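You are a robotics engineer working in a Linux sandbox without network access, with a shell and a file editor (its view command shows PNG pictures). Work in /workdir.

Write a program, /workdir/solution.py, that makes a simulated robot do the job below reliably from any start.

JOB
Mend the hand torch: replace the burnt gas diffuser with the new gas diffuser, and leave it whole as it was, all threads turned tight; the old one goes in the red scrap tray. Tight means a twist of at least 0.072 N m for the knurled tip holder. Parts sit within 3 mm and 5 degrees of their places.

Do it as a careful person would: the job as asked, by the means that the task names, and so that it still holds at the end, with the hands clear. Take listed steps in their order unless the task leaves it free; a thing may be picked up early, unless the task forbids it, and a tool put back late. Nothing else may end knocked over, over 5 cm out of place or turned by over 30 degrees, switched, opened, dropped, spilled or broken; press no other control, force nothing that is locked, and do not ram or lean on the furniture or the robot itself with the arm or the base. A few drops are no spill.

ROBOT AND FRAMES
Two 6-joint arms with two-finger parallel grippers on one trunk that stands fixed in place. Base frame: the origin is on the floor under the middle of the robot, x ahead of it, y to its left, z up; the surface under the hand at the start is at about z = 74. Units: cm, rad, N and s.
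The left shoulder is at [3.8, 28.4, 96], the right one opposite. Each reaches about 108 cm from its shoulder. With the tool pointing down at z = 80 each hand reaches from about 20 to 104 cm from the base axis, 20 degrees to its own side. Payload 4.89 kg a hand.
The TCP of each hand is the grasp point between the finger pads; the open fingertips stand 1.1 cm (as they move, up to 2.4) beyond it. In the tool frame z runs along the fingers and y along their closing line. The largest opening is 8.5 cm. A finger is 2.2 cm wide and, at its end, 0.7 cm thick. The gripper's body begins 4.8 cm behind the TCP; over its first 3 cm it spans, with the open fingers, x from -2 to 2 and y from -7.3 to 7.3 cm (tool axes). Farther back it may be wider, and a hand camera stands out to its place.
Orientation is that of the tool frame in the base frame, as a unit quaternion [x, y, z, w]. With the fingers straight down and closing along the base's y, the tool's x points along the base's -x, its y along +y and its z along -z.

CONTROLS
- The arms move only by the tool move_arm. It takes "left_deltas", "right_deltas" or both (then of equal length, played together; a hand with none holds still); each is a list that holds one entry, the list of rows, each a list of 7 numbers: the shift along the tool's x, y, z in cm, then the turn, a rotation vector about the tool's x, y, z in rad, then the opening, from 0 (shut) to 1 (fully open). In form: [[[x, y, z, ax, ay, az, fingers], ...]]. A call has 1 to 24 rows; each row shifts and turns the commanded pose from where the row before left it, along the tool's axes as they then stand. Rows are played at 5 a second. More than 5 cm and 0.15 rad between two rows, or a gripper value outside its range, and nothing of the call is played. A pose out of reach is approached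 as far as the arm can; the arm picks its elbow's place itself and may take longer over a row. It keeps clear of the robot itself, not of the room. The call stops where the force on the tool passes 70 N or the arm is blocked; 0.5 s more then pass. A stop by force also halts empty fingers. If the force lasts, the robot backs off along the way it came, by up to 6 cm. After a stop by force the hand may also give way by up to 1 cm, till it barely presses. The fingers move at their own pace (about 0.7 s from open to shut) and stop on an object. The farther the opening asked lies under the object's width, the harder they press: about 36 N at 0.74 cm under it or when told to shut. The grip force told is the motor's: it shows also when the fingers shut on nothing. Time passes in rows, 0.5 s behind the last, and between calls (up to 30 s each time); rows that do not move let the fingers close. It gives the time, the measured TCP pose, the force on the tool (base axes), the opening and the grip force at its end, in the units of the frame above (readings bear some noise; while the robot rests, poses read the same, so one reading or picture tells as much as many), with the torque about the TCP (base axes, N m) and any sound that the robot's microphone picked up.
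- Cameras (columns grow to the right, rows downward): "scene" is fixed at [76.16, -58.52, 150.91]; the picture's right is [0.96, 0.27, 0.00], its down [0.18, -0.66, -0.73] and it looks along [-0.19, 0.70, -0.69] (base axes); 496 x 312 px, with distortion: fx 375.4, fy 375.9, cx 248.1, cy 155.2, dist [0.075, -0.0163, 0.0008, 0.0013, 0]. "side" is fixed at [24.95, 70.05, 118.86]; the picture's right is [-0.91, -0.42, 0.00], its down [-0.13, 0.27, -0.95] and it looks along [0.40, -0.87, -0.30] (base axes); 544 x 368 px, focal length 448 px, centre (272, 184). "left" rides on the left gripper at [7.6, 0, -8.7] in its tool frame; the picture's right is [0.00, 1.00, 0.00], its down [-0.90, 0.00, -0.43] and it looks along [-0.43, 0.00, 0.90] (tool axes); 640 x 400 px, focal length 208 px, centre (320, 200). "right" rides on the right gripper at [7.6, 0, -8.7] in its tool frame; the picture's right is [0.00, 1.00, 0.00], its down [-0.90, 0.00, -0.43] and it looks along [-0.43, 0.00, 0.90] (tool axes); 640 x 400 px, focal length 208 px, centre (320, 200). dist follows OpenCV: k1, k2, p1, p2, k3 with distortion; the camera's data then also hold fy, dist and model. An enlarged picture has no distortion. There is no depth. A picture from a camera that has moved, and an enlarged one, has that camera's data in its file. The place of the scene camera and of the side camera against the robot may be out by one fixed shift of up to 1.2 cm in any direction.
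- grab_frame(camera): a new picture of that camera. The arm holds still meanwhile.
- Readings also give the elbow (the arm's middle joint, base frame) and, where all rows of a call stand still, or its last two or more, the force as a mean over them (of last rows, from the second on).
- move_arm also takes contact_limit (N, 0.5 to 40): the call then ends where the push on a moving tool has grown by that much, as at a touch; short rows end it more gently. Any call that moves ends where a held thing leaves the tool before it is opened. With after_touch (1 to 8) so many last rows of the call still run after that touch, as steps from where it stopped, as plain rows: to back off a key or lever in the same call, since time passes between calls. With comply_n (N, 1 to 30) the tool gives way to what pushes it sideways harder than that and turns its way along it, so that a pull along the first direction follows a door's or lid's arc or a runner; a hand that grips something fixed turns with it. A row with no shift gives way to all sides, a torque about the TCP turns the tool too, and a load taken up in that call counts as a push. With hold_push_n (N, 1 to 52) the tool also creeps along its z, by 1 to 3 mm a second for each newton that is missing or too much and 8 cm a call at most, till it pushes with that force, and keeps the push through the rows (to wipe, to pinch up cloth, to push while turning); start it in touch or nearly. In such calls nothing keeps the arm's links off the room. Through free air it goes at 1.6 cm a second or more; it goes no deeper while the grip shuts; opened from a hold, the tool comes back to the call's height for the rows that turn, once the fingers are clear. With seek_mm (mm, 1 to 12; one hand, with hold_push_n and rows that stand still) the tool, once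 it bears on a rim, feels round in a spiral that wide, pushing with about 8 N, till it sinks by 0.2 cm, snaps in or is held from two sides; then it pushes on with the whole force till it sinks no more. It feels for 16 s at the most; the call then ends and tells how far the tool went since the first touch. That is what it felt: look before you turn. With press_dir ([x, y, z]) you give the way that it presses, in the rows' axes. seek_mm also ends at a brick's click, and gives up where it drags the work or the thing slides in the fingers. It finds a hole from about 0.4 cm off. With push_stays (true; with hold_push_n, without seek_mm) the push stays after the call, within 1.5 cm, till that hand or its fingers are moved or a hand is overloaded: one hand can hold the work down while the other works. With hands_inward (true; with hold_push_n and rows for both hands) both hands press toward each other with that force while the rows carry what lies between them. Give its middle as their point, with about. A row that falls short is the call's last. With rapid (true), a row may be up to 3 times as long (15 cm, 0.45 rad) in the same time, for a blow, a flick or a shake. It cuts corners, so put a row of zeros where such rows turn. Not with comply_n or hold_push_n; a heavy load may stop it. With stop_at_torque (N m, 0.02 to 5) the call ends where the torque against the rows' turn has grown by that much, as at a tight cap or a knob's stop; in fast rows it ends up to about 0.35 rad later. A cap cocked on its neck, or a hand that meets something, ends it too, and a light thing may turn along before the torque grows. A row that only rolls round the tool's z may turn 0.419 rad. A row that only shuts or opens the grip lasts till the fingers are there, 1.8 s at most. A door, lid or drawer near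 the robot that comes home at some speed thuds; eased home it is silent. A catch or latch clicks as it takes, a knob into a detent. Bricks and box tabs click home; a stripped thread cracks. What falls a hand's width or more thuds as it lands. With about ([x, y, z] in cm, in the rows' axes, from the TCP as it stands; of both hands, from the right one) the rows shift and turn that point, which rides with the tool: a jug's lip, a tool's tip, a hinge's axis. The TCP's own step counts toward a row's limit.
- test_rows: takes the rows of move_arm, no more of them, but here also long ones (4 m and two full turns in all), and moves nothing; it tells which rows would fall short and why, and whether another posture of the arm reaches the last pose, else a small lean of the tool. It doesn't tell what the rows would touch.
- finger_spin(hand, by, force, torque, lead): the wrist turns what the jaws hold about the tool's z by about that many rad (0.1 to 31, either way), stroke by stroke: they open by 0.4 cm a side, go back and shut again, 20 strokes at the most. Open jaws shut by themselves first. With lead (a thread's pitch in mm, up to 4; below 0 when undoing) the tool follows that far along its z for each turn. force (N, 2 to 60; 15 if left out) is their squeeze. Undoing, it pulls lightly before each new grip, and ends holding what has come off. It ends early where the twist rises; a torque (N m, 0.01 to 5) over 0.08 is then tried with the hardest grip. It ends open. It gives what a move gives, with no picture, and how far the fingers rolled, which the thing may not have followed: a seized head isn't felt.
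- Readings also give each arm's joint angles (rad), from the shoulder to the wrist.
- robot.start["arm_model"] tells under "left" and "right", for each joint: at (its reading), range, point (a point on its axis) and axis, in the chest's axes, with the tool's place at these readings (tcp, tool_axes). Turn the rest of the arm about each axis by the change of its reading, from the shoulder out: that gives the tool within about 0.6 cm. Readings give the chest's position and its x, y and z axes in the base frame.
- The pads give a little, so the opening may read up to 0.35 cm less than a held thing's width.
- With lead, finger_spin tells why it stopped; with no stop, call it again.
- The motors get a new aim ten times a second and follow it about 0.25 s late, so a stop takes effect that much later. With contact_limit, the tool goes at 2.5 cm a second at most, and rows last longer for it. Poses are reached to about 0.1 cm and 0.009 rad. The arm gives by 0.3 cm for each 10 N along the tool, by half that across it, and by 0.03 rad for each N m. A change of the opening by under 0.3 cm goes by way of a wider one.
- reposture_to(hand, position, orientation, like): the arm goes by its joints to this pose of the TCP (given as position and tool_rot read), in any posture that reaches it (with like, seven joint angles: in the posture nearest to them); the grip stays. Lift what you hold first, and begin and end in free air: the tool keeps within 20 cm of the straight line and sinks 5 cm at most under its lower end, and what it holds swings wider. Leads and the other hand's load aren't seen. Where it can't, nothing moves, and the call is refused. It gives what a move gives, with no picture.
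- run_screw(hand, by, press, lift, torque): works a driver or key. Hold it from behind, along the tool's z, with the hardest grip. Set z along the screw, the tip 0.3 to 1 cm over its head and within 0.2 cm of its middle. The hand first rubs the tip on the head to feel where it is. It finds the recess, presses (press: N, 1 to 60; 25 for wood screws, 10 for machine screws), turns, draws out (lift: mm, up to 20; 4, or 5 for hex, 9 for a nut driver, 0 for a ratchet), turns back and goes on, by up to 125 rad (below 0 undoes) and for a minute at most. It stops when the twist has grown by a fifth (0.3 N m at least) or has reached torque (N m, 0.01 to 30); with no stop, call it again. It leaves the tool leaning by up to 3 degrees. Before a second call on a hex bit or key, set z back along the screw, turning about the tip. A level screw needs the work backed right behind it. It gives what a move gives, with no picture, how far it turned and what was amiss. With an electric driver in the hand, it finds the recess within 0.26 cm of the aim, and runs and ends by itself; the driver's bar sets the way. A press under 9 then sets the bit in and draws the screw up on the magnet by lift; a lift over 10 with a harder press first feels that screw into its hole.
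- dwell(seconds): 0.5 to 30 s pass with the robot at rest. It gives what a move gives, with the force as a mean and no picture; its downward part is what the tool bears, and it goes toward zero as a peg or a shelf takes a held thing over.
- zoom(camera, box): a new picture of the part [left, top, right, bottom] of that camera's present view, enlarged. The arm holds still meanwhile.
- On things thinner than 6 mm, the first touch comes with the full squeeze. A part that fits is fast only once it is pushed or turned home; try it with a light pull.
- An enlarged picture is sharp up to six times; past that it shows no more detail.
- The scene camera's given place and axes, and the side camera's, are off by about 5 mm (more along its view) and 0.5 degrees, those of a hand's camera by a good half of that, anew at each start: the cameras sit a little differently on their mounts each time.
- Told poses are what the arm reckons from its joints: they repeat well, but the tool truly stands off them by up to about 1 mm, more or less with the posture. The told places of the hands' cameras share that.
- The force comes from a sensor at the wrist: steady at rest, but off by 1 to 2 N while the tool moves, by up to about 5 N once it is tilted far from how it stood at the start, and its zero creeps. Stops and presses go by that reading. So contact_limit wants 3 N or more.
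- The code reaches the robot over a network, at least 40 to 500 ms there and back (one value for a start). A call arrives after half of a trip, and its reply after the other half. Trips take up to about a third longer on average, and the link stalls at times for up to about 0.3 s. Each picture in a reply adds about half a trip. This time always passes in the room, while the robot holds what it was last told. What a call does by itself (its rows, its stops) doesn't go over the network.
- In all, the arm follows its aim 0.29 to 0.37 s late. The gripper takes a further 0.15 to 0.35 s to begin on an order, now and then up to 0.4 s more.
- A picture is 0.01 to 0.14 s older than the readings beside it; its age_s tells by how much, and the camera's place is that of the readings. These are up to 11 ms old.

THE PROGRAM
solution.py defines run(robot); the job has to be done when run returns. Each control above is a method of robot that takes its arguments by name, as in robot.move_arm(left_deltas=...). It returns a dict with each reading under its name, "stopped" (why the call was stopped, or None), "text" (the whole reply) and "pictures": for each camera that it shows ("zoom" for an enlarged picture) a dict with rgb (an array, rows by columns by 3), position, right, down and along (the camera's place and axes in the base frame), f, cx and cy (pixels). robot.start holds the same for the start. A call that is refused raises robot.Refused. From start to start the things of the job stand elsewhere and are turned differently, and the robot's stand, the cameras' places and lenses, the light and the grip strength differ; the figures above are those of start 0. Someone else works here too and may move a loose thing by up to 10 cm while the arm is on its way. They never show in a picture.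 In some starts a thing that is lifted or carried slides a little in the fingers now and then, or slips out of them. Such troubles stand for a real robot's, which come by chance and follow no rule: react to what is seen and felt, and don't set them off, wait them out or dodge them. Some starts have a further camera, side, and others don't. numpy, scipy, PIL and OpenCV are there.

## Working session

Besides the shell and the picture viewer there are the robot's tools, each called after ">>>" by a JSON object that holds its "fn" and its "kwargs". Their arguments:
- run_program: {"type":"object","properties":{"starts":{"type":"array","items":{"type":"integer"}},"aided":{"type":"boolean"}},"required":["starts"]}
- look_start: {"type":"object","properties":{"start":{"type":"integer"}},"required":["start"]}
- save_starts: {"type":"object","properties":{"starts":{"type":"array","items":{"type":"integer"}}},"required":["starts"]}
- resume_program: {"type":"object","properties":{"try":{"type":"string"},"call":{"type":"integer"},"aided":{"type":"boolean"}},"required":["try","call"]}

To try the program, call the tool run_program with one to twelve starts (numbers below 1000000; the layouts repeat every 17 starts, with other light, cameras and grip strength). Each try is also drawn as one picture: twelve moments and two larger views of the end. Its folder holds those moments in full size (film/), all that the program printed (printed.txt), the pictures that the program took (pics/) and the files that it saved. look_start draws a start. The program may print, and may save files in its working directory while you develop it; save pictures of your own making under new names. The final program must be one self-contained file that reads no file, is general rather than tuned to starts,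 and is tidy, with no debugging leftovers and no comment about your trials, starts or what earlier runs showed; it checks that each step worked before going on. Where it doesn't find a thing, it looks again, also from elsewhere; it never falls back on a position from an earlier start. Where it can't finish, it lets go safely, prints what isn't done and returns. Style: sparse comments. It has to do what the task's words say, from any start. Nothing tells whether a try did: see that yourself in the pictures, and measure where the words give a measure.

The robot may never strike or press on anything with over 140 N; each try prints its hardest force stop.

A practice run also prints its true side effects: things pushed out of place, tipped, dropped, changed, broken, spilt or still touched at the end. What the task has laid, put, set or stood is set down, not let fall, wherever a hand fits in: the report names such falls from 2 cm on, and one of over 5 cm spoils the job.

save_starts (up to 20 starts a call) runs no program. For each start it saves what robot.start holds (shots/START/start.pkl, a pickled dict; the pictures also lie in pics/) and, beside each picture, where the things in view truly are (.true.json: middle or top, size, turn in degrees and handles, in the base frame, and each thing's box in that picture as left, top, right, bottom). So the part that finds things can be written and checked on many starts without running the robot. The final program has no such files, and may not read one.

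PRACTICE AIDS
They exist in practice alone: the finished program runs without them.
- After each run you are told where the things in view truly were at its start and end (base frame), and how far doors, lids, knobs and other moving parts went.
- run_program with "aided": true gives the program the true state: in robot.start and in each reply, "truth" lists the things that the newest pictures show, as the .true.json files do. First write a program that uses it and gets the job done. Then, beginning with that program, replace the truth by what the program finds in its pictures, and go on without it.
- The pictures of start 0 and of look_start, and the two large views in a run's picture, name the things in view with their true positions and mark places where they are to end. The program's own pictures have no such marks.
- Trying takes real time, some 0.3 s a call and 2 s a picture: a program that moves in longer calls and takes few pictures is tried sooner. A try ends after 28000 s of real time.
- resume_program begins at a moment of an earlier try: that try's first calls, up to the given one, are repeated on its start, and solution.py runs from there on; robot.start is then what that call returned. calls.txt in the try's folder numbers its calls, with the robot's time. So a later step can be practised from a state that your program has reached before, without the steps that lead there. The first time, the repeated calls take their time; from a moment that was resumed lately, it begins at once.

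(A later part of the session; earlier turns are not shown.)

```bash
cd /workdir; for s in 0 7 4 10 12 1; do echo "== $s"; grep "RESULT\|Trouble\|DROP\|ON TORCH" runs/017_start$s/printed.txt | cut -c1-150; done
```

```text
== 0
Trouble: the burnt gas diffuser slipped out of the fingers.
[384 #144] DROP 0 tip holder from [-0.51 -1.34 25.56]
RESULT 0 tip holder ok 89 s
[509 #210] DROP 1 new gas diffuser from [ 1.55 -6.87 24.67]
Trouble: there is no free way for the hand.
Trouble: there is no free way for the hand.
Trouble: there is no free way for the hand.
Trouble: there is no free way for the hand.
RESULT 1 new gas diffuser LOST 134 s
RESULT   lies at (array([  9.37, -33.41,   0.84]), 90, None)
[667 #299] DROP 2 tip holder from [-0.96 -1.01 25.41]
RESULT 2 tip holder ok 80 s
Trouble: the tip holder slipped out of the fingers.
RESULT real slip the gas shroud slipped out of the fingers
[776 #359] DROP 3 gas shroud from [ -6.7  -12.2   26.01]
RESULT 3 gas shroud ok 40 s
[894 #427] DROP 4 tip holder from [-1.59 -6.88 25.75]
RESULT 4 tip holder ok 45 s
[975 #476] DROP 5 gas shroud from [ 0.05 -0.07 29.64]
RESULT 5 gas shroud ok 85 s
[1094 #543] DROP 6 tip holder from [-0.51 -3.48 25.41]
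RESULT 6 tip holder ok 73 s
[1204 #605] DROP 7 gas shroud from [-0.8  -6.89 29.5 ]
Trouble: the fingers missed the gas shroud.
Trouble: the fingers missed the gas shroud.
Trouble: the fingers missed the gas shroud.
Trouble: the fingers missed the gas shroud.
RESULT 7 gas shroud LOST 294 s
RESULT   lies at (array([-1.13, -2.41,  2.04]), 90, None)
[1523 #769] DROP 8 tip holder from [ 1.92 -2.84 25.59]
RESULT 8 tip holder ok 106 s
== 7
[315 #114] DROP 0 tip holder from [ 3.11 -6.34 25.65]
RESULT 0 tip holder ok 41 s
[394 #166] DROP 1 new gas diffuser from [-2.96 -1.87 24.61]
Trouble: the fingers find no room round the new gas diffuser.
Trouble: the fingers find no room round the new gas diffuser.
Trouble: the fingers find no room round the new gas diffuser.
Trouble: the fingers find no room round the new gas diffuser.
RESULT 1 new gas diffuser LOST 203 s
RESULT   lies at (array([ 6.29, 11.56,  0.97]), 0, None)
[617 #256] DROP 2 tip holder from [-4.29 -5.48 25.63]
RESULT 2 tip holder ok 42 s
[693 #306] DROP 3 gas shroud from [ 3.44 -5.87 29.51]
RESULT 3 gas shroud ok 75 s
[804 #376] DROP 4 tip holder from [-3.06 -1.83 25.55]
RESULT 4 tip holder ok 76 s
[911 #444] DROP 5 gas shroud from [-1.61 -3.21 29.45]
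RESULT 5 gas shroud ok 74 s
[1020 #509] DROP 6 tip holder from [-0.66 -1.24 25.66]
Trouble: the fingers missed the tip holder.
Trouble: the tip holder was not found.
Trouble: the tip holder was not found.
Trouble: the tip holder was not found.
RESULT 6 tip holder LOST 330 s
RESULT   lies at (array([ 2.09, -4.44,  1.17]), 120, None)
[1373 #718] DROP 7 gas shroud from [ 0.64 -1.19 29.55]
Trouble: the fingers touched something by the gas shroud.
Trouble: the fingers touched something by the gas shroud.
Trouble: the fingers touched something by the gas shroud.
Trouble: the fingers touched something by the gas shroud.
RESULT 7 gas shroud LOST 244 s
RESULT   lies at (array([-0.01,  0.26,  2.07]), 90, None)
== 4
[285 #86] DROP 0 tip holder from [ 1.22 -3.33 25.44]
RESULT 0 tip holder ok 40 s
[372 #131] DROP 1 new gas diffuser from [ 0.89 -1.06 24.75]
[390 #143] ON TORCH
RESULT 1 new gas diffuser ok 20 s
[434 #167] DROP 2 gas shroud from [ 1.94 -2.89 29.49]
RESULT 2 gas shroud ok 78 s
[547 #233] DROP 3 tip holder from [-1.25 -3.24 25.39]
RESULT 3 tip holder ok 122 s
[803 #373] DROP 4 new gas diffuser from [-0.16 -0.01 24.71]
RESULT 4 new gas diffuser ok 109 s
[947 #454] DROP 5 gas shroud from [-1.04 -1.06 29.42]
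RESULT 5 gas shroud ok 121 s
[1104 #543] DROP 6 tip holder from [-0.07 -0.02 25.62]
RESULT 6 tip holder ok 90 s
[1232 #613] DROP 7 new gas diffuser from [-0.05 -1.3  24.54]
RESULT 7 new gas diffuser ok 40 s
[1305 #659] DROP 8 gas shroud from [-1.12 -0.97 29.34]
RESULT 8 gas shroud ok 125 s
== 10
[337 #118] DROP 0 tip holder from [-0.93 -1.15 25.49]
RESULT 0 tip holder ok 131 s
[504 #221] DROP 1 new gas diffuser from [ 2.04 -2.74 24.69]
RESULT 1 new gas diffuser ok 113 s
[651 #308] DROP 2 gas shroud from [ 0.98 -7.02 29.52]
RESULT 2 gas shroud ok 37 s
[724 #350] DROP 3 tip holder from [-0.14 -1.31 25.46]
Trouble: the tip holder slipped out of the fingers.
Trouble: the tip holder slipped out of the fingers.
RESULT 3 tip holder ok 220 s
[977 #492] DROP 4 new gas diffuser from [ 0.19 -1.39 24.66]
RESULT 4 new gas diffuser ok 102 s
[1114 #577] DROP 5 gas shroud from [-0.1  -0.02 29.39]
Trouble: the fingers find no room round the gas shroud.
Trouble: the fingers find no room round the gas shroud.
Trouble: the fingers find no room round the gas shroud.
Trouble: the fingers find no room round the gas shroud.
RESULT 5 gas shroud LOST 195 s
RESULT   lies at (array([ 4.75, -5.85,  1.38]), 95, None)
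[1330 #704] DROP 6 tip holder from [ 0.73 -3.5  25.62]
RESULT 6 tip holder ok 85 s
[1450 #771] DROP 7 new gas diffuser from [ 0.15 -1.45 24.48]
Trouble: the new gas diffuser slipped out of the fingers.
RESULT 7 new gas diffuser ok 121 s
RESULT real slip the tip holder slipped out of the fingers
[1604 #868] DROP 8 tip holder from [  0.71 -13.97  25.67]
RESULT 8 tip holder ok 74 s
== 12
[335 #109] DROP 0 tip holder from [-1.96 -2.86 25.54]
RESULT 0 tip holder ok 117 s
Trouble: the fingers missed the new gas diffuser.
[524 #207] DROP 1 new gas diffuser from [ 0.54 -1.31 24.71]
RESULT 1 new gas diffuser ok 74 s
[638 #270] DROP 2 gas shroud from [-0.09 -0.02 29.55]
RESULT 2 gas shroud ok 151 s
[829 #376] DROP 3 tip holder from [ 1.16 -1.13 25.48]
Trouble: the tip holder was not found.
Trouble: the tip holder was not found.
Trouble: the tip holder was not found.
Trouble: the tip holder was not found.
RESULT 3 tip holder LOST 419 s
RESULT   lies at (array([16.33,  0.91,  0.79]), 90, None)
[1286 #599] DROP 4 new gas diffuser from [ 2.43 -6.42 24.63]
RESULT 4 new gas diffuser ok 46 s
[1372 #646] DROP 5 gas shroud from [ 0.03  0.1  29.41]
RESULT 5 gas shroud ok 121 s
[1532 #734] DROP 6 new gas diffuser from [-0.37 -1.36 24.77]
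Trouble: there is no free way for the hand.
RESULT 6 new gas diffuser ok 144 s
[1715 #822] DROP 7 gas shroud from [ 0.14 -0.   29.34]
[1731 #831] ON TORCH
RESULT 7 gas shroud ok 18 s
Trouble: the gas shroud did not come to rest where it should.
Trouble: the gas shroud did not come to rest where it should.
Trouble: the gas shroud did not come to rest where it should.
Trouble: the gas shroud did not come to rest where it should.
Trouble: the gas shroud did not come to rest where it should.
Trouble: the gas shroud did not come to rest where it should.
Trouble: the gas shroud did not come to rest where it should.
Trouble: the gas shroud did not come to rest where it should.
Trouble: the gas shroud did not come to rest where it should.
Trouble: the gas shroud did not come to rest where it should.
Trouble: the gas shroud did not come to rest where it should.
Trouble: the gas shroud did not come to rest where it should.
Trouble: the gas shroud did not come to rest where it should.
Trouble: the gas shroud did not come to rest where it should.
Trouble: the gas shroud did not come to rest where it should.
Trouble: the gas shroud did not come to rest where it should.
== 1
[308 #86] DROP 0 tip holder from [-4.77 -4.99 25.56]
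RESULT 0 tip holder ok 50 s
[406 #132] DROP 1 new gas diffuser from [-2.56 -2.01 24.56]
[426 #143] ON TORCH
RESULT 1 new gas diffuser ok 22 s
[470 #164] DROP 2 gas shroud from [ 1.3  -3.34 29.59]
Trouble: the gas shroud was not found.
Trouble: the gas shroud was not found.
Trouble: the gas shroud was not found.
Trouble: the gas shroud was not found.
RESULT 2 gas shroud LOST 564 s
RESULT   lies at (array([-43.19, -12.84,   1.12]), 90, None)
[1072 #444] DROP 3 new gas diffuser from [-0.52  0.01 24.65]
Trouble: the new gas diffuser was not found.
Trouble: the new gas diffuser was not found.
Trouble: the new gas diffuser was not found.
Trouble: the new gas diffuser was not found.
RESULT 3 new gas diffuser LOST 469 s
RESULT   lies at (array([-34.19,  -1.14,   0.92]), 90, None)
[1564 #688] DROP 4 tip holder from [ 2.33 -6.68 25.58]
RESULT 4 tip holder ok 40 s
[1647 #733] DROP 5 tip holder from [ 1.33 -3.13 25.52]
RESULT 5 tip holder ok 97 s
[1788 #802] DROP 6 tip holder from [-3.61 -5.97 25.55]
RESULT 6 tip holder ok 44 s
[1871 #846] DROP 7 tip holder from [ 1.78 -6.71 25.65]
RESULT 7 tip holder ok 44 s
[1953 #888] DROP 8 tip holder from [ 1.07 -3.31 25.57]
RESULT 8 tip holder ok 102 s
```

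```bash
cd /workdir; f() { grep -v " look \| place \|confirm" runs/017_start$1/printed.txt | cut -c1-200 | awk "/DROP $2 /{p=1} p{print; n++} n>$3{exit}"; echo ....; }; f 0 1 12; f 0 7 12; f 7 6 30; f 12 3 14; f 12 7 12; grep -m1 " look " runs/017_start0/printed.txt;  grep -m1 " look " runs/017_start12/printed.txt
```

```text
[509 #210] DROP 1 new gas diffuser from [ 1.55 -6.87 24.67]
[523 #219]  grip new gas diffuser False 1.12 0.0 at [65.37 -0.17 89.58] 0.0 0.0 held 
[529 #224]   identify new gas diffuser [ 74.75 -33.5   74.06] 0.84 [ 74.66 -33.6   75.03] [ 1.   -0.04 -0.01]
[533 #226]   identify new gas diffuser [ 74.66 -33.6   74.06] 0.87 [ 74.73 -33.52  75.01] [-1.    0.03  0.02]
[536 #228]  triangulate new gas diffuser 0.84 [ 74.76 -33.54  74.93] [-1.    0.03  0.01] truth (array([ 74.8, -33.5,  74.9]), 90)
[536 #228] located new gas diffuser [ 74.76 -33.54  74.93] [-1.    0.03  0.01]
Trouble: there is no free way for the hand.
[562 #242]  grip new gas diffuser False 1.12 0.0 at [65.42 -0.13 89.57] -0.01 0.01 held 
[569 #246]   identify new gas diffuser [ 74.76 -33.54  74.06] 0.88 [ 74.72 -33.5   75.  ] [ 1.   -0.03 -0.01]
[572 #248]  triangulate new gas diffuser 0.86 [ 74.76 -33.53  74.92] [ 1.   -0.03 -0.01] truth (array([ 74.8, -33.5,  74.9]), 90)
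[572 #248] located new gas diffuser [ 74.76 -33.53  74.92] [-1.    0.03  0.01]
Trouble: there is no free way for the hand.
[594 #259]  grip new gas diffuser False 1.12 0.2 at [65.43 -0.1  89.57] 0.0 -0.0 held 
....
[1204 #605] DROP 7 gas shroud from [-0.8  -6.89 29.5 ]
[1218 #614]  grip gas shroud False 1.96 0.1 at [65.45 -0.08 90.43] 0.0 0.0 held 
[1223 #619]   identify gas shroud [64.   -5.5  74.06] 0.55 [64.27 -2.62 75.55] [0.09 1.   0.02]
[1223 #620]   identify gas shroud [63.5  -5.   74.06] 0.52 [64.27 -2.62 75.56] [0.09 1.   0.02]
[1227 #622]   identify gas shroud [64.27 -2.62 74.66] 0.38 [67.26 -0.38 76.11] [ 0.08 -0.98 -0.19]
[1232 #624]  triangulate gas shroud 0.3 [67.16 -0.45 76.36] [-0.07  0.98  0.18] truth (array([64.3, -2.5, 76.1]), 90)
[1235 #626]   identify gas shroud [64.27 -2.62 74.66] 0.76 [64.29 -2.62 75.94] [ 0.11  0.99 -0.05]
[1240 #628]  triangulate gas shroud 0.75 [64.24 -2.54 76.13] [0.09 1.   0.  ] truth (array([64.3, -2.5, 76.1]), 90)
[1240 #628] located gas shroud [64.24 -2.54 76.13] [0.09 1.   0.  ]
[1259 #635]  grip gas shroud False 3.28 35.6 at [63.87 -2.85 77.29] 1.48 -0.79 held 
Trouble: the fingers missed the gas shroud.
[1281 #646]  grip gas shroud False 1.93 0.1 at [65.42 -0.05 90.54] 0.01 0.0 held 
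[1287 #650]   identify gas shroud [64.24 -2.54 74.66] 0.36 [62.46 -0.32 75.97] [ 0.01 -0.99 -0.14]
....
[1020 #509] DROP 6 tip holder from [-0.66 -1.24 25.66]
[1034 #521]  grip tip holder False 0.8 1.0 at [75.42 -0.04 91.85] -0.0 0.01 held 
[1039 #526]   identify tip holder [76.75 -3.5  74.63] 0.39 [76.72 -3.32 76.73] [ 0.   -0.02  1.  ]
[1043 #529]   identify tip holder [76.75 -3.25 74.63] 0.59 [77.11 -4.38 75.46] [ 0.31 -0.95 -0.12]
[1047 #531]   identify tip holder [77.11 -4.38 74.03] 0.59 [77.26 -4.07 74.86] [ 0.22 -0.97 -0.04]
[1049 #533]  triangulate tip holder 0.73 [77.12 -4.23 75.23] [ 0.38 -0.79 -0.49] truth (array([77.2, -4.2, 75.2]), 120)
[1049 #533] located tip holder [77.12 -4.23 75.23] [ 0.38 -0.79 -0.49]
[1061 #539]  grip tip holder False 3.4 2.2 at [76.85 -4.36 77.41] 0.46 -0.62 held 
Trouble: the fingers missed the tip holder.
[1081 #551]  grip tip holder False 0.77 0.8 at [75.39 -0.08 91.88] 0.01 -0.01 held 
[1087 #555]   identify tip holder [77.12 -4.23 74.03] 0.58 [77.58 -4.36 74.83] [ 0.22 -0.97 -0.14]
[1090 #557]  triangulate tip holder 0.48 [77.54 -4.34 74.68] [ 0.3  -0.95 -0.11] truth (array([77.5, -4.5, 75.2]), 120)
[1092 #560]   identify tip holder [77.25 -4.   74.63] 0.36 [76.95 -3.53 76.72] [0.01 0.02 1.  ]
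[1096 #563]   identify tip holder [77.   -3.5  74.63] 0.56 [77.38 -4.75 75.47] [ 0.31 -0.95 -0.09]
[1100 #565]   identify tip holder [77.38 -4.75 74.03] 0.59 [77.49 -4.41 74.85] [ 0.3  -0.95 -0.13]
[1103 #567]  triangulate tip holder 0.48 [77.53 -4.34 74.7 ] [ 0.3  -0.95 -0.12] truth (array([77.5, -4.5, 75.2]), 120)
[1123 #577]   identify tip holder [77.4  -2.07 74.63] 0.57 [77.39 -4.44 75.28] [ 0.28 -0.93 -0.23]
[1127 #579]  triangulate tip holder 0.44 [77.39 -4.43 75.11] [ 0.36 -0.88 -0.31] truth (array([77.5, -4.5, 75.2]), 120)
[1130 #581]   identify tip holder [73.4  -2.05 74.63] 0.23 [75.82 -4.1  75.36] [-0.93 -0.24 -0.28]
[1138 #584]   identify tip holder [77.41  1.43 74.63] 0.31 [76.28  3.78 76.72] [0.02 0.01 1.  ]
[1142 #586]   identify tip holder [73.41  1.45 74.63] 0.29 [74.97  3.41 75.49] [ 0.42 -0.91  0.02]
[1146 #588]   identify tip holder [77.43  4.93 74.63] 0.0 [74.65  5.58 76.73] [0.   0.01 1.  ]
[1149 #590]   identify tip holder [73.43  4.95 74.63] 0.0 [75.63  7.11 75.46] [-0.54  0.84 -0.04]
[1151 #592]   identify tip holder [77.44  8.43 74.63] 0.0 [77.33  5.85 75.46] [-0.99  0.    0.12]
[1155 #594]   identify tip holder [73.44  8.45 74.63] 0.0 [77.34  8.38 75.48] [ 0.19 -0.98 -0.04]
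[1159 #596]   identify tip holder [77.45 11.93 74.63] 0.0 [77.56 14.33 76.75] [0. 0. 1.]
[1162 #598]   identify tip holder [73.45 11.95 74.63] 0.0 [73.44 13.36 75.48] [0.98 0.   0.2 ]
Trouble: the tip holder was not found.
[1180 #607]  grip tip holder False 0.77 0.2 at [75.33 -0.08 91.84] -0.0 0.0 held 
[1184 #612]   identify tip holder [77.25 -4.   74.63] 0.39 [76.97 -3.58 76.74] [ 0.02 -0.01  1.  ]
[1188 #615]   identify tip holder [77.25 -3.75 74.63] 0.54 [77.44 -4.72 75.45] [ 0.23 -0.97  0.09]
....
[829 #376] DROP 3 tip holder from [ 1.16 -1.13 25.48]
[847 #388]  grip tip holder False 0.84 1.3 at [75.42  0.03 91.79] 0.0 0.0 held 
[852 #393]   identify tip holder [90.75  1.75 74.01] 0.68 [91.65  0.96 74.78] [ 0.17 -0.98 -0.04]
[858 #395]   identify tip holder [91.65  0.96 74.01] 0.75 [91.7   0.92 74.9 ] [ 0.14 -0.99 -0.02]
[886 #407]   identify tip holder [77.46 -2.01 74.61] 0.0 [78.6  -2.03 75.45] [0.05 0.97 0.22]
[888 #409]   identify tip holder [73.46 -2.   74.61] 0.0 [73.66 -3.28 75.31] [ 0.99  0.01 -0.1 ]
[891 #411]   identify tip holder [77.48  1.49 74.61] 0.17 [76.52  4.07 76.69] [-0.01 -0.    1.  ]
[896 #413]   identify tip holder [73.48  1.5  74.61] 0.29 [75.05  3.5  75.47] [ 0.36 -0.93  0.02]
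[904 #416]   identify tip holder [77.49  4.99 74.61] 0.0 [76.16  3.27 75.33] [-0.19 -0.97 -0.14]
[908 #418]   identify tip holder [73.49  5.   74.61] 0.18 [75.5   2.98 75.46] [-0.81  0.57 -0.16]
[918 #421]   identify tip holder [77.5   8.49 74.61] 0.0 [77.41  5.88 75.45] [-1.    0.01  0.01]
[923 #423]   identify tip holder [73.5   8.5  74.61] 0.0 [76.16  8.01 75.45] [-0.18  0.98  0.02]
[927 #425]   identify tip holder [77.52 11.99 74.61] 0.0 [77.59 14.4  76.7 ] [-0.02  0.    1.  ]
[930 #427]   identify tip holder [73.52 12.   74.61] 0.0 [73.4  13.42 75.43] [ 0.98 -0.01  0.21]
Trouble: the tip holder was not found.
....
[1715 #822] DROP 7 gas shroud from [ 0.14 -0.   29.34]
[1731 #831]  grip gas shroud True 2.65 31.6 at [75.49 -0.01 90.44] -0.0 0.0 held [-0.   -0.01  5.23]
[1731 #831] ON TORCH
RESULT 7 gas shroud ok 18 s
[1733 #833]  lower at [ 80.   -16.    74.01] 0.0
[1739 #835]  held gas shroud 0.25 prior 0.2 truth (array([ 77.7, -16.1,  84.4]), 44) seen [ 79.82 -16.07  82.79] shift [ 0.08 -0.02 -0.  ] axis [ 0.  0. -1.] was [ 0.  0. -1.]
Trouble: the gas shroud did not come to rest where it should.
[1750 #840]  lower at [ 80.   -26.    74.01] 0.0
[1754 #842]  held gas shroud 0.18 prior 0.17 truth (array([ 77.8, -26.1,  84.4]), 44) seen [ 80.02 -25.99  82.87] shift [-0.03 -0.04  0.  ] axis [ 0.  0. -1.] was [ 0.  0. -1.]
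Trouble: the gas shroud did not come to rest where it should.
[1766 #847]  lower at [ 78.   -20.    74.01] 0.0
[1770 #849]  held gas shroud 0.19 prior 0.16 truth (array([ 75.8, -20.1,  84.4]), 44) seen [ 78.16 -20.02  82.87] shift [-0.1  -0.01 -0.  ] axis [ 0.  0. -1.] was [ 0.  0. -1.]
Trouble: the gas shroud did not come to rest where it should.
....
[48 #26]   look {'cradle': (65.4, -0.1, 90), 'tray': (53.6, 11.8, 270), 'peg plate': (54.8, -9.2, 89), 'leaflet': (82.2, -1.6, -4)}
[46 #22]   look {'cradle': (75.5, -0.0, 90), 'tray': (63.6, 11.8, 90), 'peg plate': (65.0, -9.0, 90), 'leaflet': (92.2, -9.4, -1)}
```

```bash
cd /workdir/dev; ls; wc -l src/*.py; cat build.sh
```

```text
build.sh
c1.py
debug.py
ds.py
e1.py
e2.py
e3.py
e4.py
e5.py
e6.py
e7.py
e8.py
ed.py
ex_base.py
held.pkl
lib.py
mk_held.py
mont.py
p1_vision.py
p1b.py
p1c.py
p2_hand_model.py
src
src_v15
stress.py
t_cal.py
t_col.py
t_dims.py
t_geo.py
t_hand.py
t_held.py
t_held2.py
t_holes.py
t_id.py
t_plan.py
t_plan2.py
t_plan3.py
t_rest.py
t_run.py
t_spots.py
t_survey.py
t_truth.py
tri.py
v15_debug.py
v16_debug.py
vis.py
  142 src/a_parts.py
  141 src/b_view.py
   79 src/c_find.py
  172 src/d_spot.py
  205 src/e_world.py
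  114 src/f_plan.py
  135 src/g_hand.py
  229 src/h_bench.py
  323 src/i_job.py
 1540 total
#!/bin/bash
# build.sh [extra files]: the program, with optional development files after it
cd /workdir/dev; cat src/*.py "$@" > ../solution.py; python3 -m py_compile ../solution.py && wc -l ../solution.py
```

```bash
cd /workdir/dev; cat src/a_parts.py src/b_view.py src/c_find.py
```

```text
"""Replace the gas diffuser of a hand torch. Lengths are in cm, places in the base frame."""
from contextlib import suppress
from dataclasses import dataclass
from itertools import product

import cv2
import numpy as np
from scipy.ndimage import grey_closing
from scipy.optimize import least_squares
from scipy.spatial.transform import Rotation

UP = np.array([0.0, 0.0, 1.0])
BENCH_Z = 74.0
ROOM = np.array([[15.0, -80.0], [120.0, 70.0]])  # the lowest and the highest (x, y) that are looked at


class Mishap(Exception):
    """A step went wrong and may be tried again."""


class GiveUp(Exception):
    """The job cannot be finished."""


def unit(v):
    return v / (np.linalg.norm(v, axis=-1, keepdims=True) + 1e-12)


def distance(a, b):
    return np.linalg.norm(np.subtract(a, b), axis=-1)


def turn(rotvec):
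    return Rotation.from_rotvec(rotvec).as_matrix()


def heading(angle):
    return np.array([np.cos(angle), np.sin(angle), 0.0])


def frame_along(axis):
    x = unit(np.cross(np.eye(3)[np.argmin(np.abs(axis))], axis))
    return np.column_stack([x, np.cross(axis, x), axis])


def circle(radius, z=0.0, count=24):
    a = np.linspace(0, 2 * np.pi, count, endpoint=False)
    return np.column_stack([radius * np.cos(a), radius * np.sin(a), z + 0 * a])


# ---------------------------------------------------------------- the parts

@dataclass
class Pose:
    """The middle of a part's foot and the direction from there to its top."""
    foot: np.ndarray
    axis: np.ndarray

    def at(self, h):
        return self.foot + np.multiply.outer(h, self.axis)

    def moved(self, shift):
        return Pose(self.foot + shift, self.axis)

    def swung(self, pivot, rotvec):
        return Pose(pivot + turn(rotvec) @ (self.foot - pivot), turn(rotvec) @ self.axis)


@dataclass
class Band:
    """The heights between which the fingers can take a part, and the opening that is read there."""
    low: float
    high: float
    width: float

    @property
    def middle(self):
        return (self.low + self.high) / 2


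@dataclass(eq=False)
class Part:
    """A turned part of the torch head."""
    name: str
    colour: str
    profile: list   # (height, radius) from the bore at the foot round to the top
    creases: tuple  # the corners of the profile that show as lines
    bands: list     # the best one first
    seat: float     # the height of its foot over the bench when it is fitted

    def __post_init__(self):
        self.length = self.profile[-1][0]
        self.radius = max(r for _, r in self.profile)
        self.band, self.width = self.bands[0], self.bands[0].width

    def radius_at(self, h):
        return np.interp(h, *zip(*self.profile[1:-1]))

    def middle(self, pose):
        return pose.at(self.length / 2)

    def outline(self, eye):
        """Edge points and their tangents as seen from eye, in the part's own frame."""
        points, tangents = [], []
        steps = np.diff(self.profile, axis=0)
        for index, (h, r) in enumerate(self.profile):
            rim = circle(r, h, int(14 + 26 * r))
            out = unit(rim * [1, 1, 0])
            facing = np.array([((dh * out - dr * UP) * (eye - rim)).sum(axis=1) > 0
                               for dh, dr in steps[max(index - 1, 0):index + 1]])
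            shown = facing.any(axis=0) & ((index in self.creases) | ~facing.all(axis=0))
            points.append(rim[shown])
            tangents.append(np.cross(UP, out[shown]))
        reach, bearing = np.hypot(eye[0], eye[1]) + 1e-9, np.arctan2(eye[1], eye[0])
        for (h0, r0), (dh, dr) in zip(self.profile, steps):
            count, slope = int(dh / 0.15), dr / max(dh, 1e-6)
            graze = (r0 + slope * (eye[2] - h0)) / reach
            if count and abs(graze) < 1:
                h = (np.arange(count) + 0.5) / count * dh
                for side in (-1, 1):
                    out = heading(bearing + side * np.arccos(graze))
                    points.append(np.outer(r0 + slope * h, out) + np.outer(h0 + h, UP))
                    tangents.append(np.tile(unit(slope * out + UP), (count, 1)))
        points, tangents = np.vstack(points), np.vstack(tangents)
        rays = points + np.geomspace(0.08, 8, 16)[:, None, None] * unit(eye - points)
        h, r = rays[..., 2], np.hypot(rays[..., 0], rays[..., 1])
        hidden = ((h > 0.01) & (h < self.length - 0.01) & (r < self.radius_at(h) - 0.02)).any(axis=0)
        return points[~hidden], tangents[~hidden]


SHROUD = Part("gas shroud", "pale", [(0, 1.14), (0, 1.36), (5.8, 1.36), (8, 1.05), (8, 0.785)],
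              creases=(0, 1, 3, 4), bands=[Band(2.9, 5.8, 2.76)], seat=11.2)
HOLDER = Part("tip holder", "brass",
              [(0, 0.43), (0, 0.84), (1.53, 0.84), (1.96, 0.48), (1.96, 0.39), (3.47, 0.39), (4.18, 0.22), (4.18, 0)],
              creases=(0, 1, 2, 6), bands=[Band(0.25, 1.53, 1.62), Band(2.2, 3.47, 0.76)], seat=14.8)
DIFFUSER = dict(profile=[(0, 0.45), (0, 0.92), (0.06, 0.98), (1.94, 0.98), (2, 0.92), (2, 0.45)],
                creases=(0, 5), bands=[Band(0.35, 2.0, 1.95)], seat=12.8)
NEW = Part("new gas diffuser", "pale", **DIFFUSER)
BURNT = Part("burnt gas diffuser", "brown", **DIFFUSER)
STUD_TOP = 15.7
MOUTH_HEIGHT = SHROUD.seat + SHROUD.length
MOUTH_RADIUS = SHROUD.profile[-1][1]


# ---------------------------------------------------------------- pictures

class View:
    """A picture with its camera; mount is a hand camera's offset from its told place."""

    def __init__(self, picture, mount=np.zeros(6), gain=None):
        self.f = picture["f"]
        self.centre = np.array([picture["cx"], picture["cy"]]) - 0.5
        axes = np.column_stack([picture[k] for k in ("right", "down", "along")])
        self.told = np.array(picture["position"], float), Rotation.from_matrix(axes).as_matrix()
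        self.set_mount(mount)
        raw = np.asarray(picture["rgb"], np.float32)
        self.gain = self.white_balance(raw) if gain is None else gain
        self.rgb = np.minimum(raw * self.gain, 255 * self.gain.min()).astype(np.float32)
        self.tone = np.sqrt(self.rgb + 10)
        self.masks = {}

    def set_mount(self, mount):
        position, axes = self.told
        self.eye, self.axes = position + axes @ mount[:3], axes @ turn(mount[3:])

    def white_balance(self, raw):
        """The gain that gives the bench its usual green."""
        spots = np.stack(np.meshgrid(np.arange(40, 80), np.arange(-30, 25), [BENCH_Z]), axis=-1)
        r, g, b = colours = self.sample(raw, spots).reshape(-1, 3).T
        green = (g > 1.05 * r) & (g > 0.95 * b) & (g > 30)
        return [110, 140, 120] / np.median(colours[:, green], axis=1) if green.any() else np.ones(3)

    def mask(self, colour):
        if not self.masks:
            smooth = cv2.GaussianBlur(self.rgb, (0, 0), 0.6)
            hue, sat, val = cv2.split(cv2.cvtColor(smooth / 255, cv2.COLOR_RGB2HSV))
            green = (2 * smooth[..., 1] > 1.12 * (smooth[..., 0] + smooth[..., 2])) & (hue > 90) & (hue < 180)
            self.masks = {name: mask.astype(np.float32) for name, mask in dict(
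                bench=green & (val > 0.2),
                grey=(~green & (sat < 0.25)) | (val < 0.2),
                white=~green & (sat < 0.25) & (val > 0.6),
                pale=~green & (sat < 0.25) & (val > 0.28),
                red=((hue < 10) | (hue > 340)) & (sat > 0.25) & (val > 0.3),
                orange=(hue > 10) & (hue < 28) & (sat > 0.35) & (val > 0.55),
                brass=(hue > 15) & (hue < 70) & (sat > 0.3) & (val > 0.2),
                brown=(hue > 10) & (hue < 50) & (sat > 0.25) & (val > 0.12) & (val < 0.7),
                blue=(hue > 195) & (hue < 240) & (sat > 0.3) & (val > 0.3)).items()}
        return self.masks[colour]

    def project(self, points):
        local = (points - self.eye) @ self.axes
        return self.centre + self.f * local[..., :2] / np.maximum(local[..., 2:], 1e-3)

    def on_level(self, pixels, z):
        flat = (np.asarray(pixels, float) - self.centre) / self.f
        rays = np.concatenate([flat, np.ones_like(flat[..., :1])], axis=-1) @ self.axes.T
        return self.eye + rays * (z - self.eye[2]) / np.minimum(rays[..., 2:], -1e-3)

    def sample(self, image, points):
        """The values of an image at points of the room; 0 outside the picture."""
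        pixels = self.project(points).astype(np.float32)
        values = cv2.remap(image, pixels.reshape(len(pixels), -1, 2), None, cv2.INTER_LINEAR)
        return values.reshape(pixels.shape[:-1] + image.shape[2:])

    def px_per_cm(self, point):
        return self.f / max((point - self.eye) @ self.axes[:, 2], 1.0)

    def shows(self, pixels, margin=2):
        size = np.array(self.rgb.shape[1::-1])
        return ((pixels > margin) & (pixels < size - 1 - margin)).all(axis=-1)

    def outline(self, part, pose):
        """The part's edge points, their pixels and the normals there."""
        frame = frame_along(pose.axis)
        local, tangents = part.outline((self.eye - pose.foot) @ frame)
        points = pose.foot + local @ frame.T
        pixels = self.project(points)
        along = unit(self.project(points + 0.01 * tangents @ frame.T) - pixels)
        return points, pixels, along[:, ::-1] * [1, -1]

    def edge_offsets(self, pixels, normals, reach):
        """The distance along each normal to the best edge nearby, and that edge's contrast."""
        span = int(np.ceil(reach)) + 3
        steps = np.arange(-span, span + 1.0)
        across = normals[:, ::-1] * [1, -1]
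        grid = (pixels[:, None, None] + steps[:, None, None] * normals[:, None, None]
                + np.arange(-2.0, 3)[:, None] * across[:, None, None]).astype(np.float32)
        lines = cv2.remap(self.tone, grid.reshape(len(pixels), -1, 2), None, cv2.INTER_LINEAR,
                          borderMode=cv2.BORDER_REPLICATE).reshape(*grid.shape[:3], 3).mean(axis=2)
        slope = np.linalg.norm(2 * (lines[:, 3:-1] - lines[:, 1:-3]) + lines[:, 4:] - lines[:, :-4], axis=-1) / 6
        steps, mid = steps[3:-3], slope[:, 1:-1]
        peaks = (mid >= slope[:, :-2]) & (mid >= slope[:, 2:])
        best = np.argmax(peaks * mid / (mid + 1.0) * np.exp(-(steps / reach) ** 2), axis=1)
        rows = np.arange(len(pixels))
        before, peak, after = (slope[rows, best + k] for k in range(3))
        fine = 0.5 * (before - after) / np.minimum(before - 2 * peak + after, -1e-6)
        return steps[best] + np.clip(fine, -0.5, 0.5), peak * peaks[rows, best]


def find_edges(view, part, pose, reach_cm):
    """The part's edge points with the pixels found for them, normals, weights and pixels per cm."""
    points, pixels, normals = view.outline(part, pose)
    scale = view.px_per_cm(part.middle(pose))
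    offsets, contrast = view.edge_offsets(pixels, normals, max(reach_cm * scale, 2.0))
    weights = view.shows(pixels) * contrast ** 2 / (contrast ** 2 + 0.25 ** 2)
    return points, pixels + offsets[:, None] * normals, normals, weights, scale


def edge_hits(view, part, pose):
    """The part's edge points, and how well each lies on an edge of the picture."""
    points, pixels, normals, weights, scale = find_edges(view, part, pose, 0.08)
    miss = ((view.project(points) - pixels) * normals).sum(axis=1) / max(0.05 * scale, 1.2)
    return points, weights * np.exp(-miss ** 2)


def edge_support(view, part, pose):
    return edge_hits(view, part, pose)[1].mean()


def fit_edges(views, part, start, shifts, swings, reaches=(0.3, 0.2, 0.12, 0.08, 0.06)):
    """Fit a pose to the edges. It may move by multiples of the vectors in shifts and swings."""
    shifts, swings = np.reshape(shifts, (-1, 3)), np.reshape(swings, (-1, 3))

    def model(x):
        axis = turn(x[len(shifts):] @ swings) @ start.axis
        return Pose(part.middle(start) + x[:len(shifts)] @ shifts - part.length / 2 * axis, axis)

    def residuals(x):
        moved = model(x)
        swing = turn(np.cross(pose.axis, moved.axis))
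        misses = []
        for view, (points, pixels, normals, weights, scale) in zip(views, found):
            shown = view.project(moved.foot + (points - pose.foot) @ swing.T)
            miss = ((shown - pixels) * normals).sum(axis=1) / scale / (reach / 3)
            misses.append(np.sqrt(weights * np.log1p(miss ** 2)) * np.sign(miss))
        return np.concatenate(misses + [x])

    best = np.zeros(len(shifts) + len(swings))
    for reach in reaches:
        pose = model(best)
        found = [find_edges(view, part, pose, reach) for view in views]
        best = least_squares(residuals, best, max_nfev=8).x
    return model(best)


# ---------------------------------------------------------------- finding the furniture

def oblong(u0, u1, w0, w1, h, count=6):
    """Points along the sides of an oblong at the height h; the side at u1 comes last."""
    corners = np.array([[u1, w1, h], [u0, w1, h], [u0, w0, h], [u1, w0, h], [u1, w1, h]])
    return np.vstack([np.linspace(a, b, count, endpoint=False) for a, b in zip(corners, corners[1:])])


def on_leaflet(points):
    """Fold flat points up onto the leaflet's sloping face."""
    return np.outer(points[:, 0], LEAFLET_FACE) + points * [0, 1, 0]


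LEAFLET_FACE = unit(np.array([13.2, 0, 26.5]))

# Each pattern lists (colour, weight, points); the points' first axis is the thing's heading.
CRADLE = [("white", 1, oblong(-3.5, 18.5, -3.5, 3.5, 0.6, 8)), ("bench", 1, oblong(-4.6, 19.6, -4.6, 4.6, 0.3, 8)),
          ("orange", 1, oblong(4.4, 5.6, -1.5, 1.5, 9.5, 2)), ("orange", 1, oblong(14.4, 15.6, -2.5, 2.5, 7.4, 2)),
          ("red", 1, oblong(10, 13, -1.3, 1.3, 6.5, 2))]
TRAY = [("red", 1, oblong(-4, 4, -2.5, 2.5, 0.5, 3)), ("red", 1, oblong(-5.7, 5.7, -4.2, 4.2, 2.5)),
        ("red", -1, oblong(-6.6, 6.6, -5.1, 5.1, 2.5)), ("bench", 0.5, oblong(-7.5, 7.5, -6, 6, 0, 3))]
PEG_PLATE = [("blue", 1, oblong(-8.6, 8.6, -2.1, 2.1, 0.8)), ("blue", 0.5, oblong(-7.5, 4, -1, 1, 0.8, 4)),
             ("blue", -1, oblong(-9.5, 9.5, -3, 3, 0.8)), ("blue", -0.2, circle(0.7, 2.8, 8) + [6, 0, 0])]
LEAFLET = [("white", 2, on_leaflet(oblong(0.6, 14, -20.4, 20.4, 0, 12))),
           ("white", -1, on_leaflet(oblong(-0.8, 14, -21.8, 21.8, 0, 12)[:36])),
           ("bench", 0.5, np.linspace([-1.2, -20, 0], [-1.2, 20, 0], 12))]


@dataclass
class Place:
    """Where a thing stands on the bench."""
    origin: np.ndarray
    yaw: float

    def to_base(self, points):
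        return self.origin + np.asarray(points, float) @ turn(self.yaw * UP).T


def level_grid(z, step):
    x, y = np.meshgrid(np.arange(*ROOM[:, 0], step), np.arange(*ROOM[:, 1], step))
    return np.stack([x, y, z + 0 * x], axis=-1)


def bench_corners(views, level):
    """The lowest and the highest (x, y) of the bench top."""
    green = np.max([view.sample(view.mask("bench"), level_grid(level, 1.0)) for view in views], axis=0) > 0.5
    green = cv2.morphologyEx(green.astype(np.uint8), cv2.MORPH_OPEN, np.ones((5, 5), np.uint8))
    patches = cv2.findContours(green, cv2.RETR_EXTERNAL, cv2.CHAIN_APPROX_SIMPLE)[0]
    if not patches:
        raise Mishap("the bench was not seen")
    rim = max(patches, key=cv2.contourArea)[:, 0]
    return ROOM[0] + [rim.min(axis=0), rim.max(axis=0)]


def pattern_scores(views, pattern, places, level, blur_cm):
    """How well each (x, y, yaw) of places fits the pictures, up to 1."""
    scores = np.zeros(len(places))
    for view, (colour, weight, points) in product(views, pattern):
        mask = cv2.GaussianBlur(view.mask(colour), (0, 0), blur_cm * view.f / (view.eye[2] - level))
        u, w, h = points.T
        for k in range(0, len(places), 10000):
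            x, y, yaw = places[k:k + 10000].T[:, :, None]
            cos, sin = np.cos(yaw), np.sin(yaw)
            spots = np.stack([x + u * cos - w * sin, y + u * sin + w * cos, level + h + 0 * x], axis=-1)
            scores[k:k + 10000] += weight * view.sample(mask, spots).mean(axis=1)
    return scores / len(views) / sum(max(weight, 0) for _, weight, _ in pattern)


def find_place(views, pattern, level):
    """The place on the bench that fits a pattern best, and its score."""
    places = np.array(list(product(np.arange(26, 104, 2.0), np.arange(-50, 50, 2.0), np.radians(range(0, 360, 10)))))
    steps = np.array(list(product((-1, 0, 1), repeat=3))) * [1, 1, 0.08]
    for step, keep in ((1.0, 150), (0.6, 80), (0.4, 40), (0.25, 20), (0.15, 5), (0.1, 1)):
        scores = pattern_scores(views, pattern, places, level, step)
        best = places[np.argsort(-scores)[:keep]]
        places = np.unique((best[:, None] + step * steps).reshape(-1, 3).round(4), axis=0)
    return Place(np.array([*best[0, :2], level]), best[0, 2]), float(scores.max())
```

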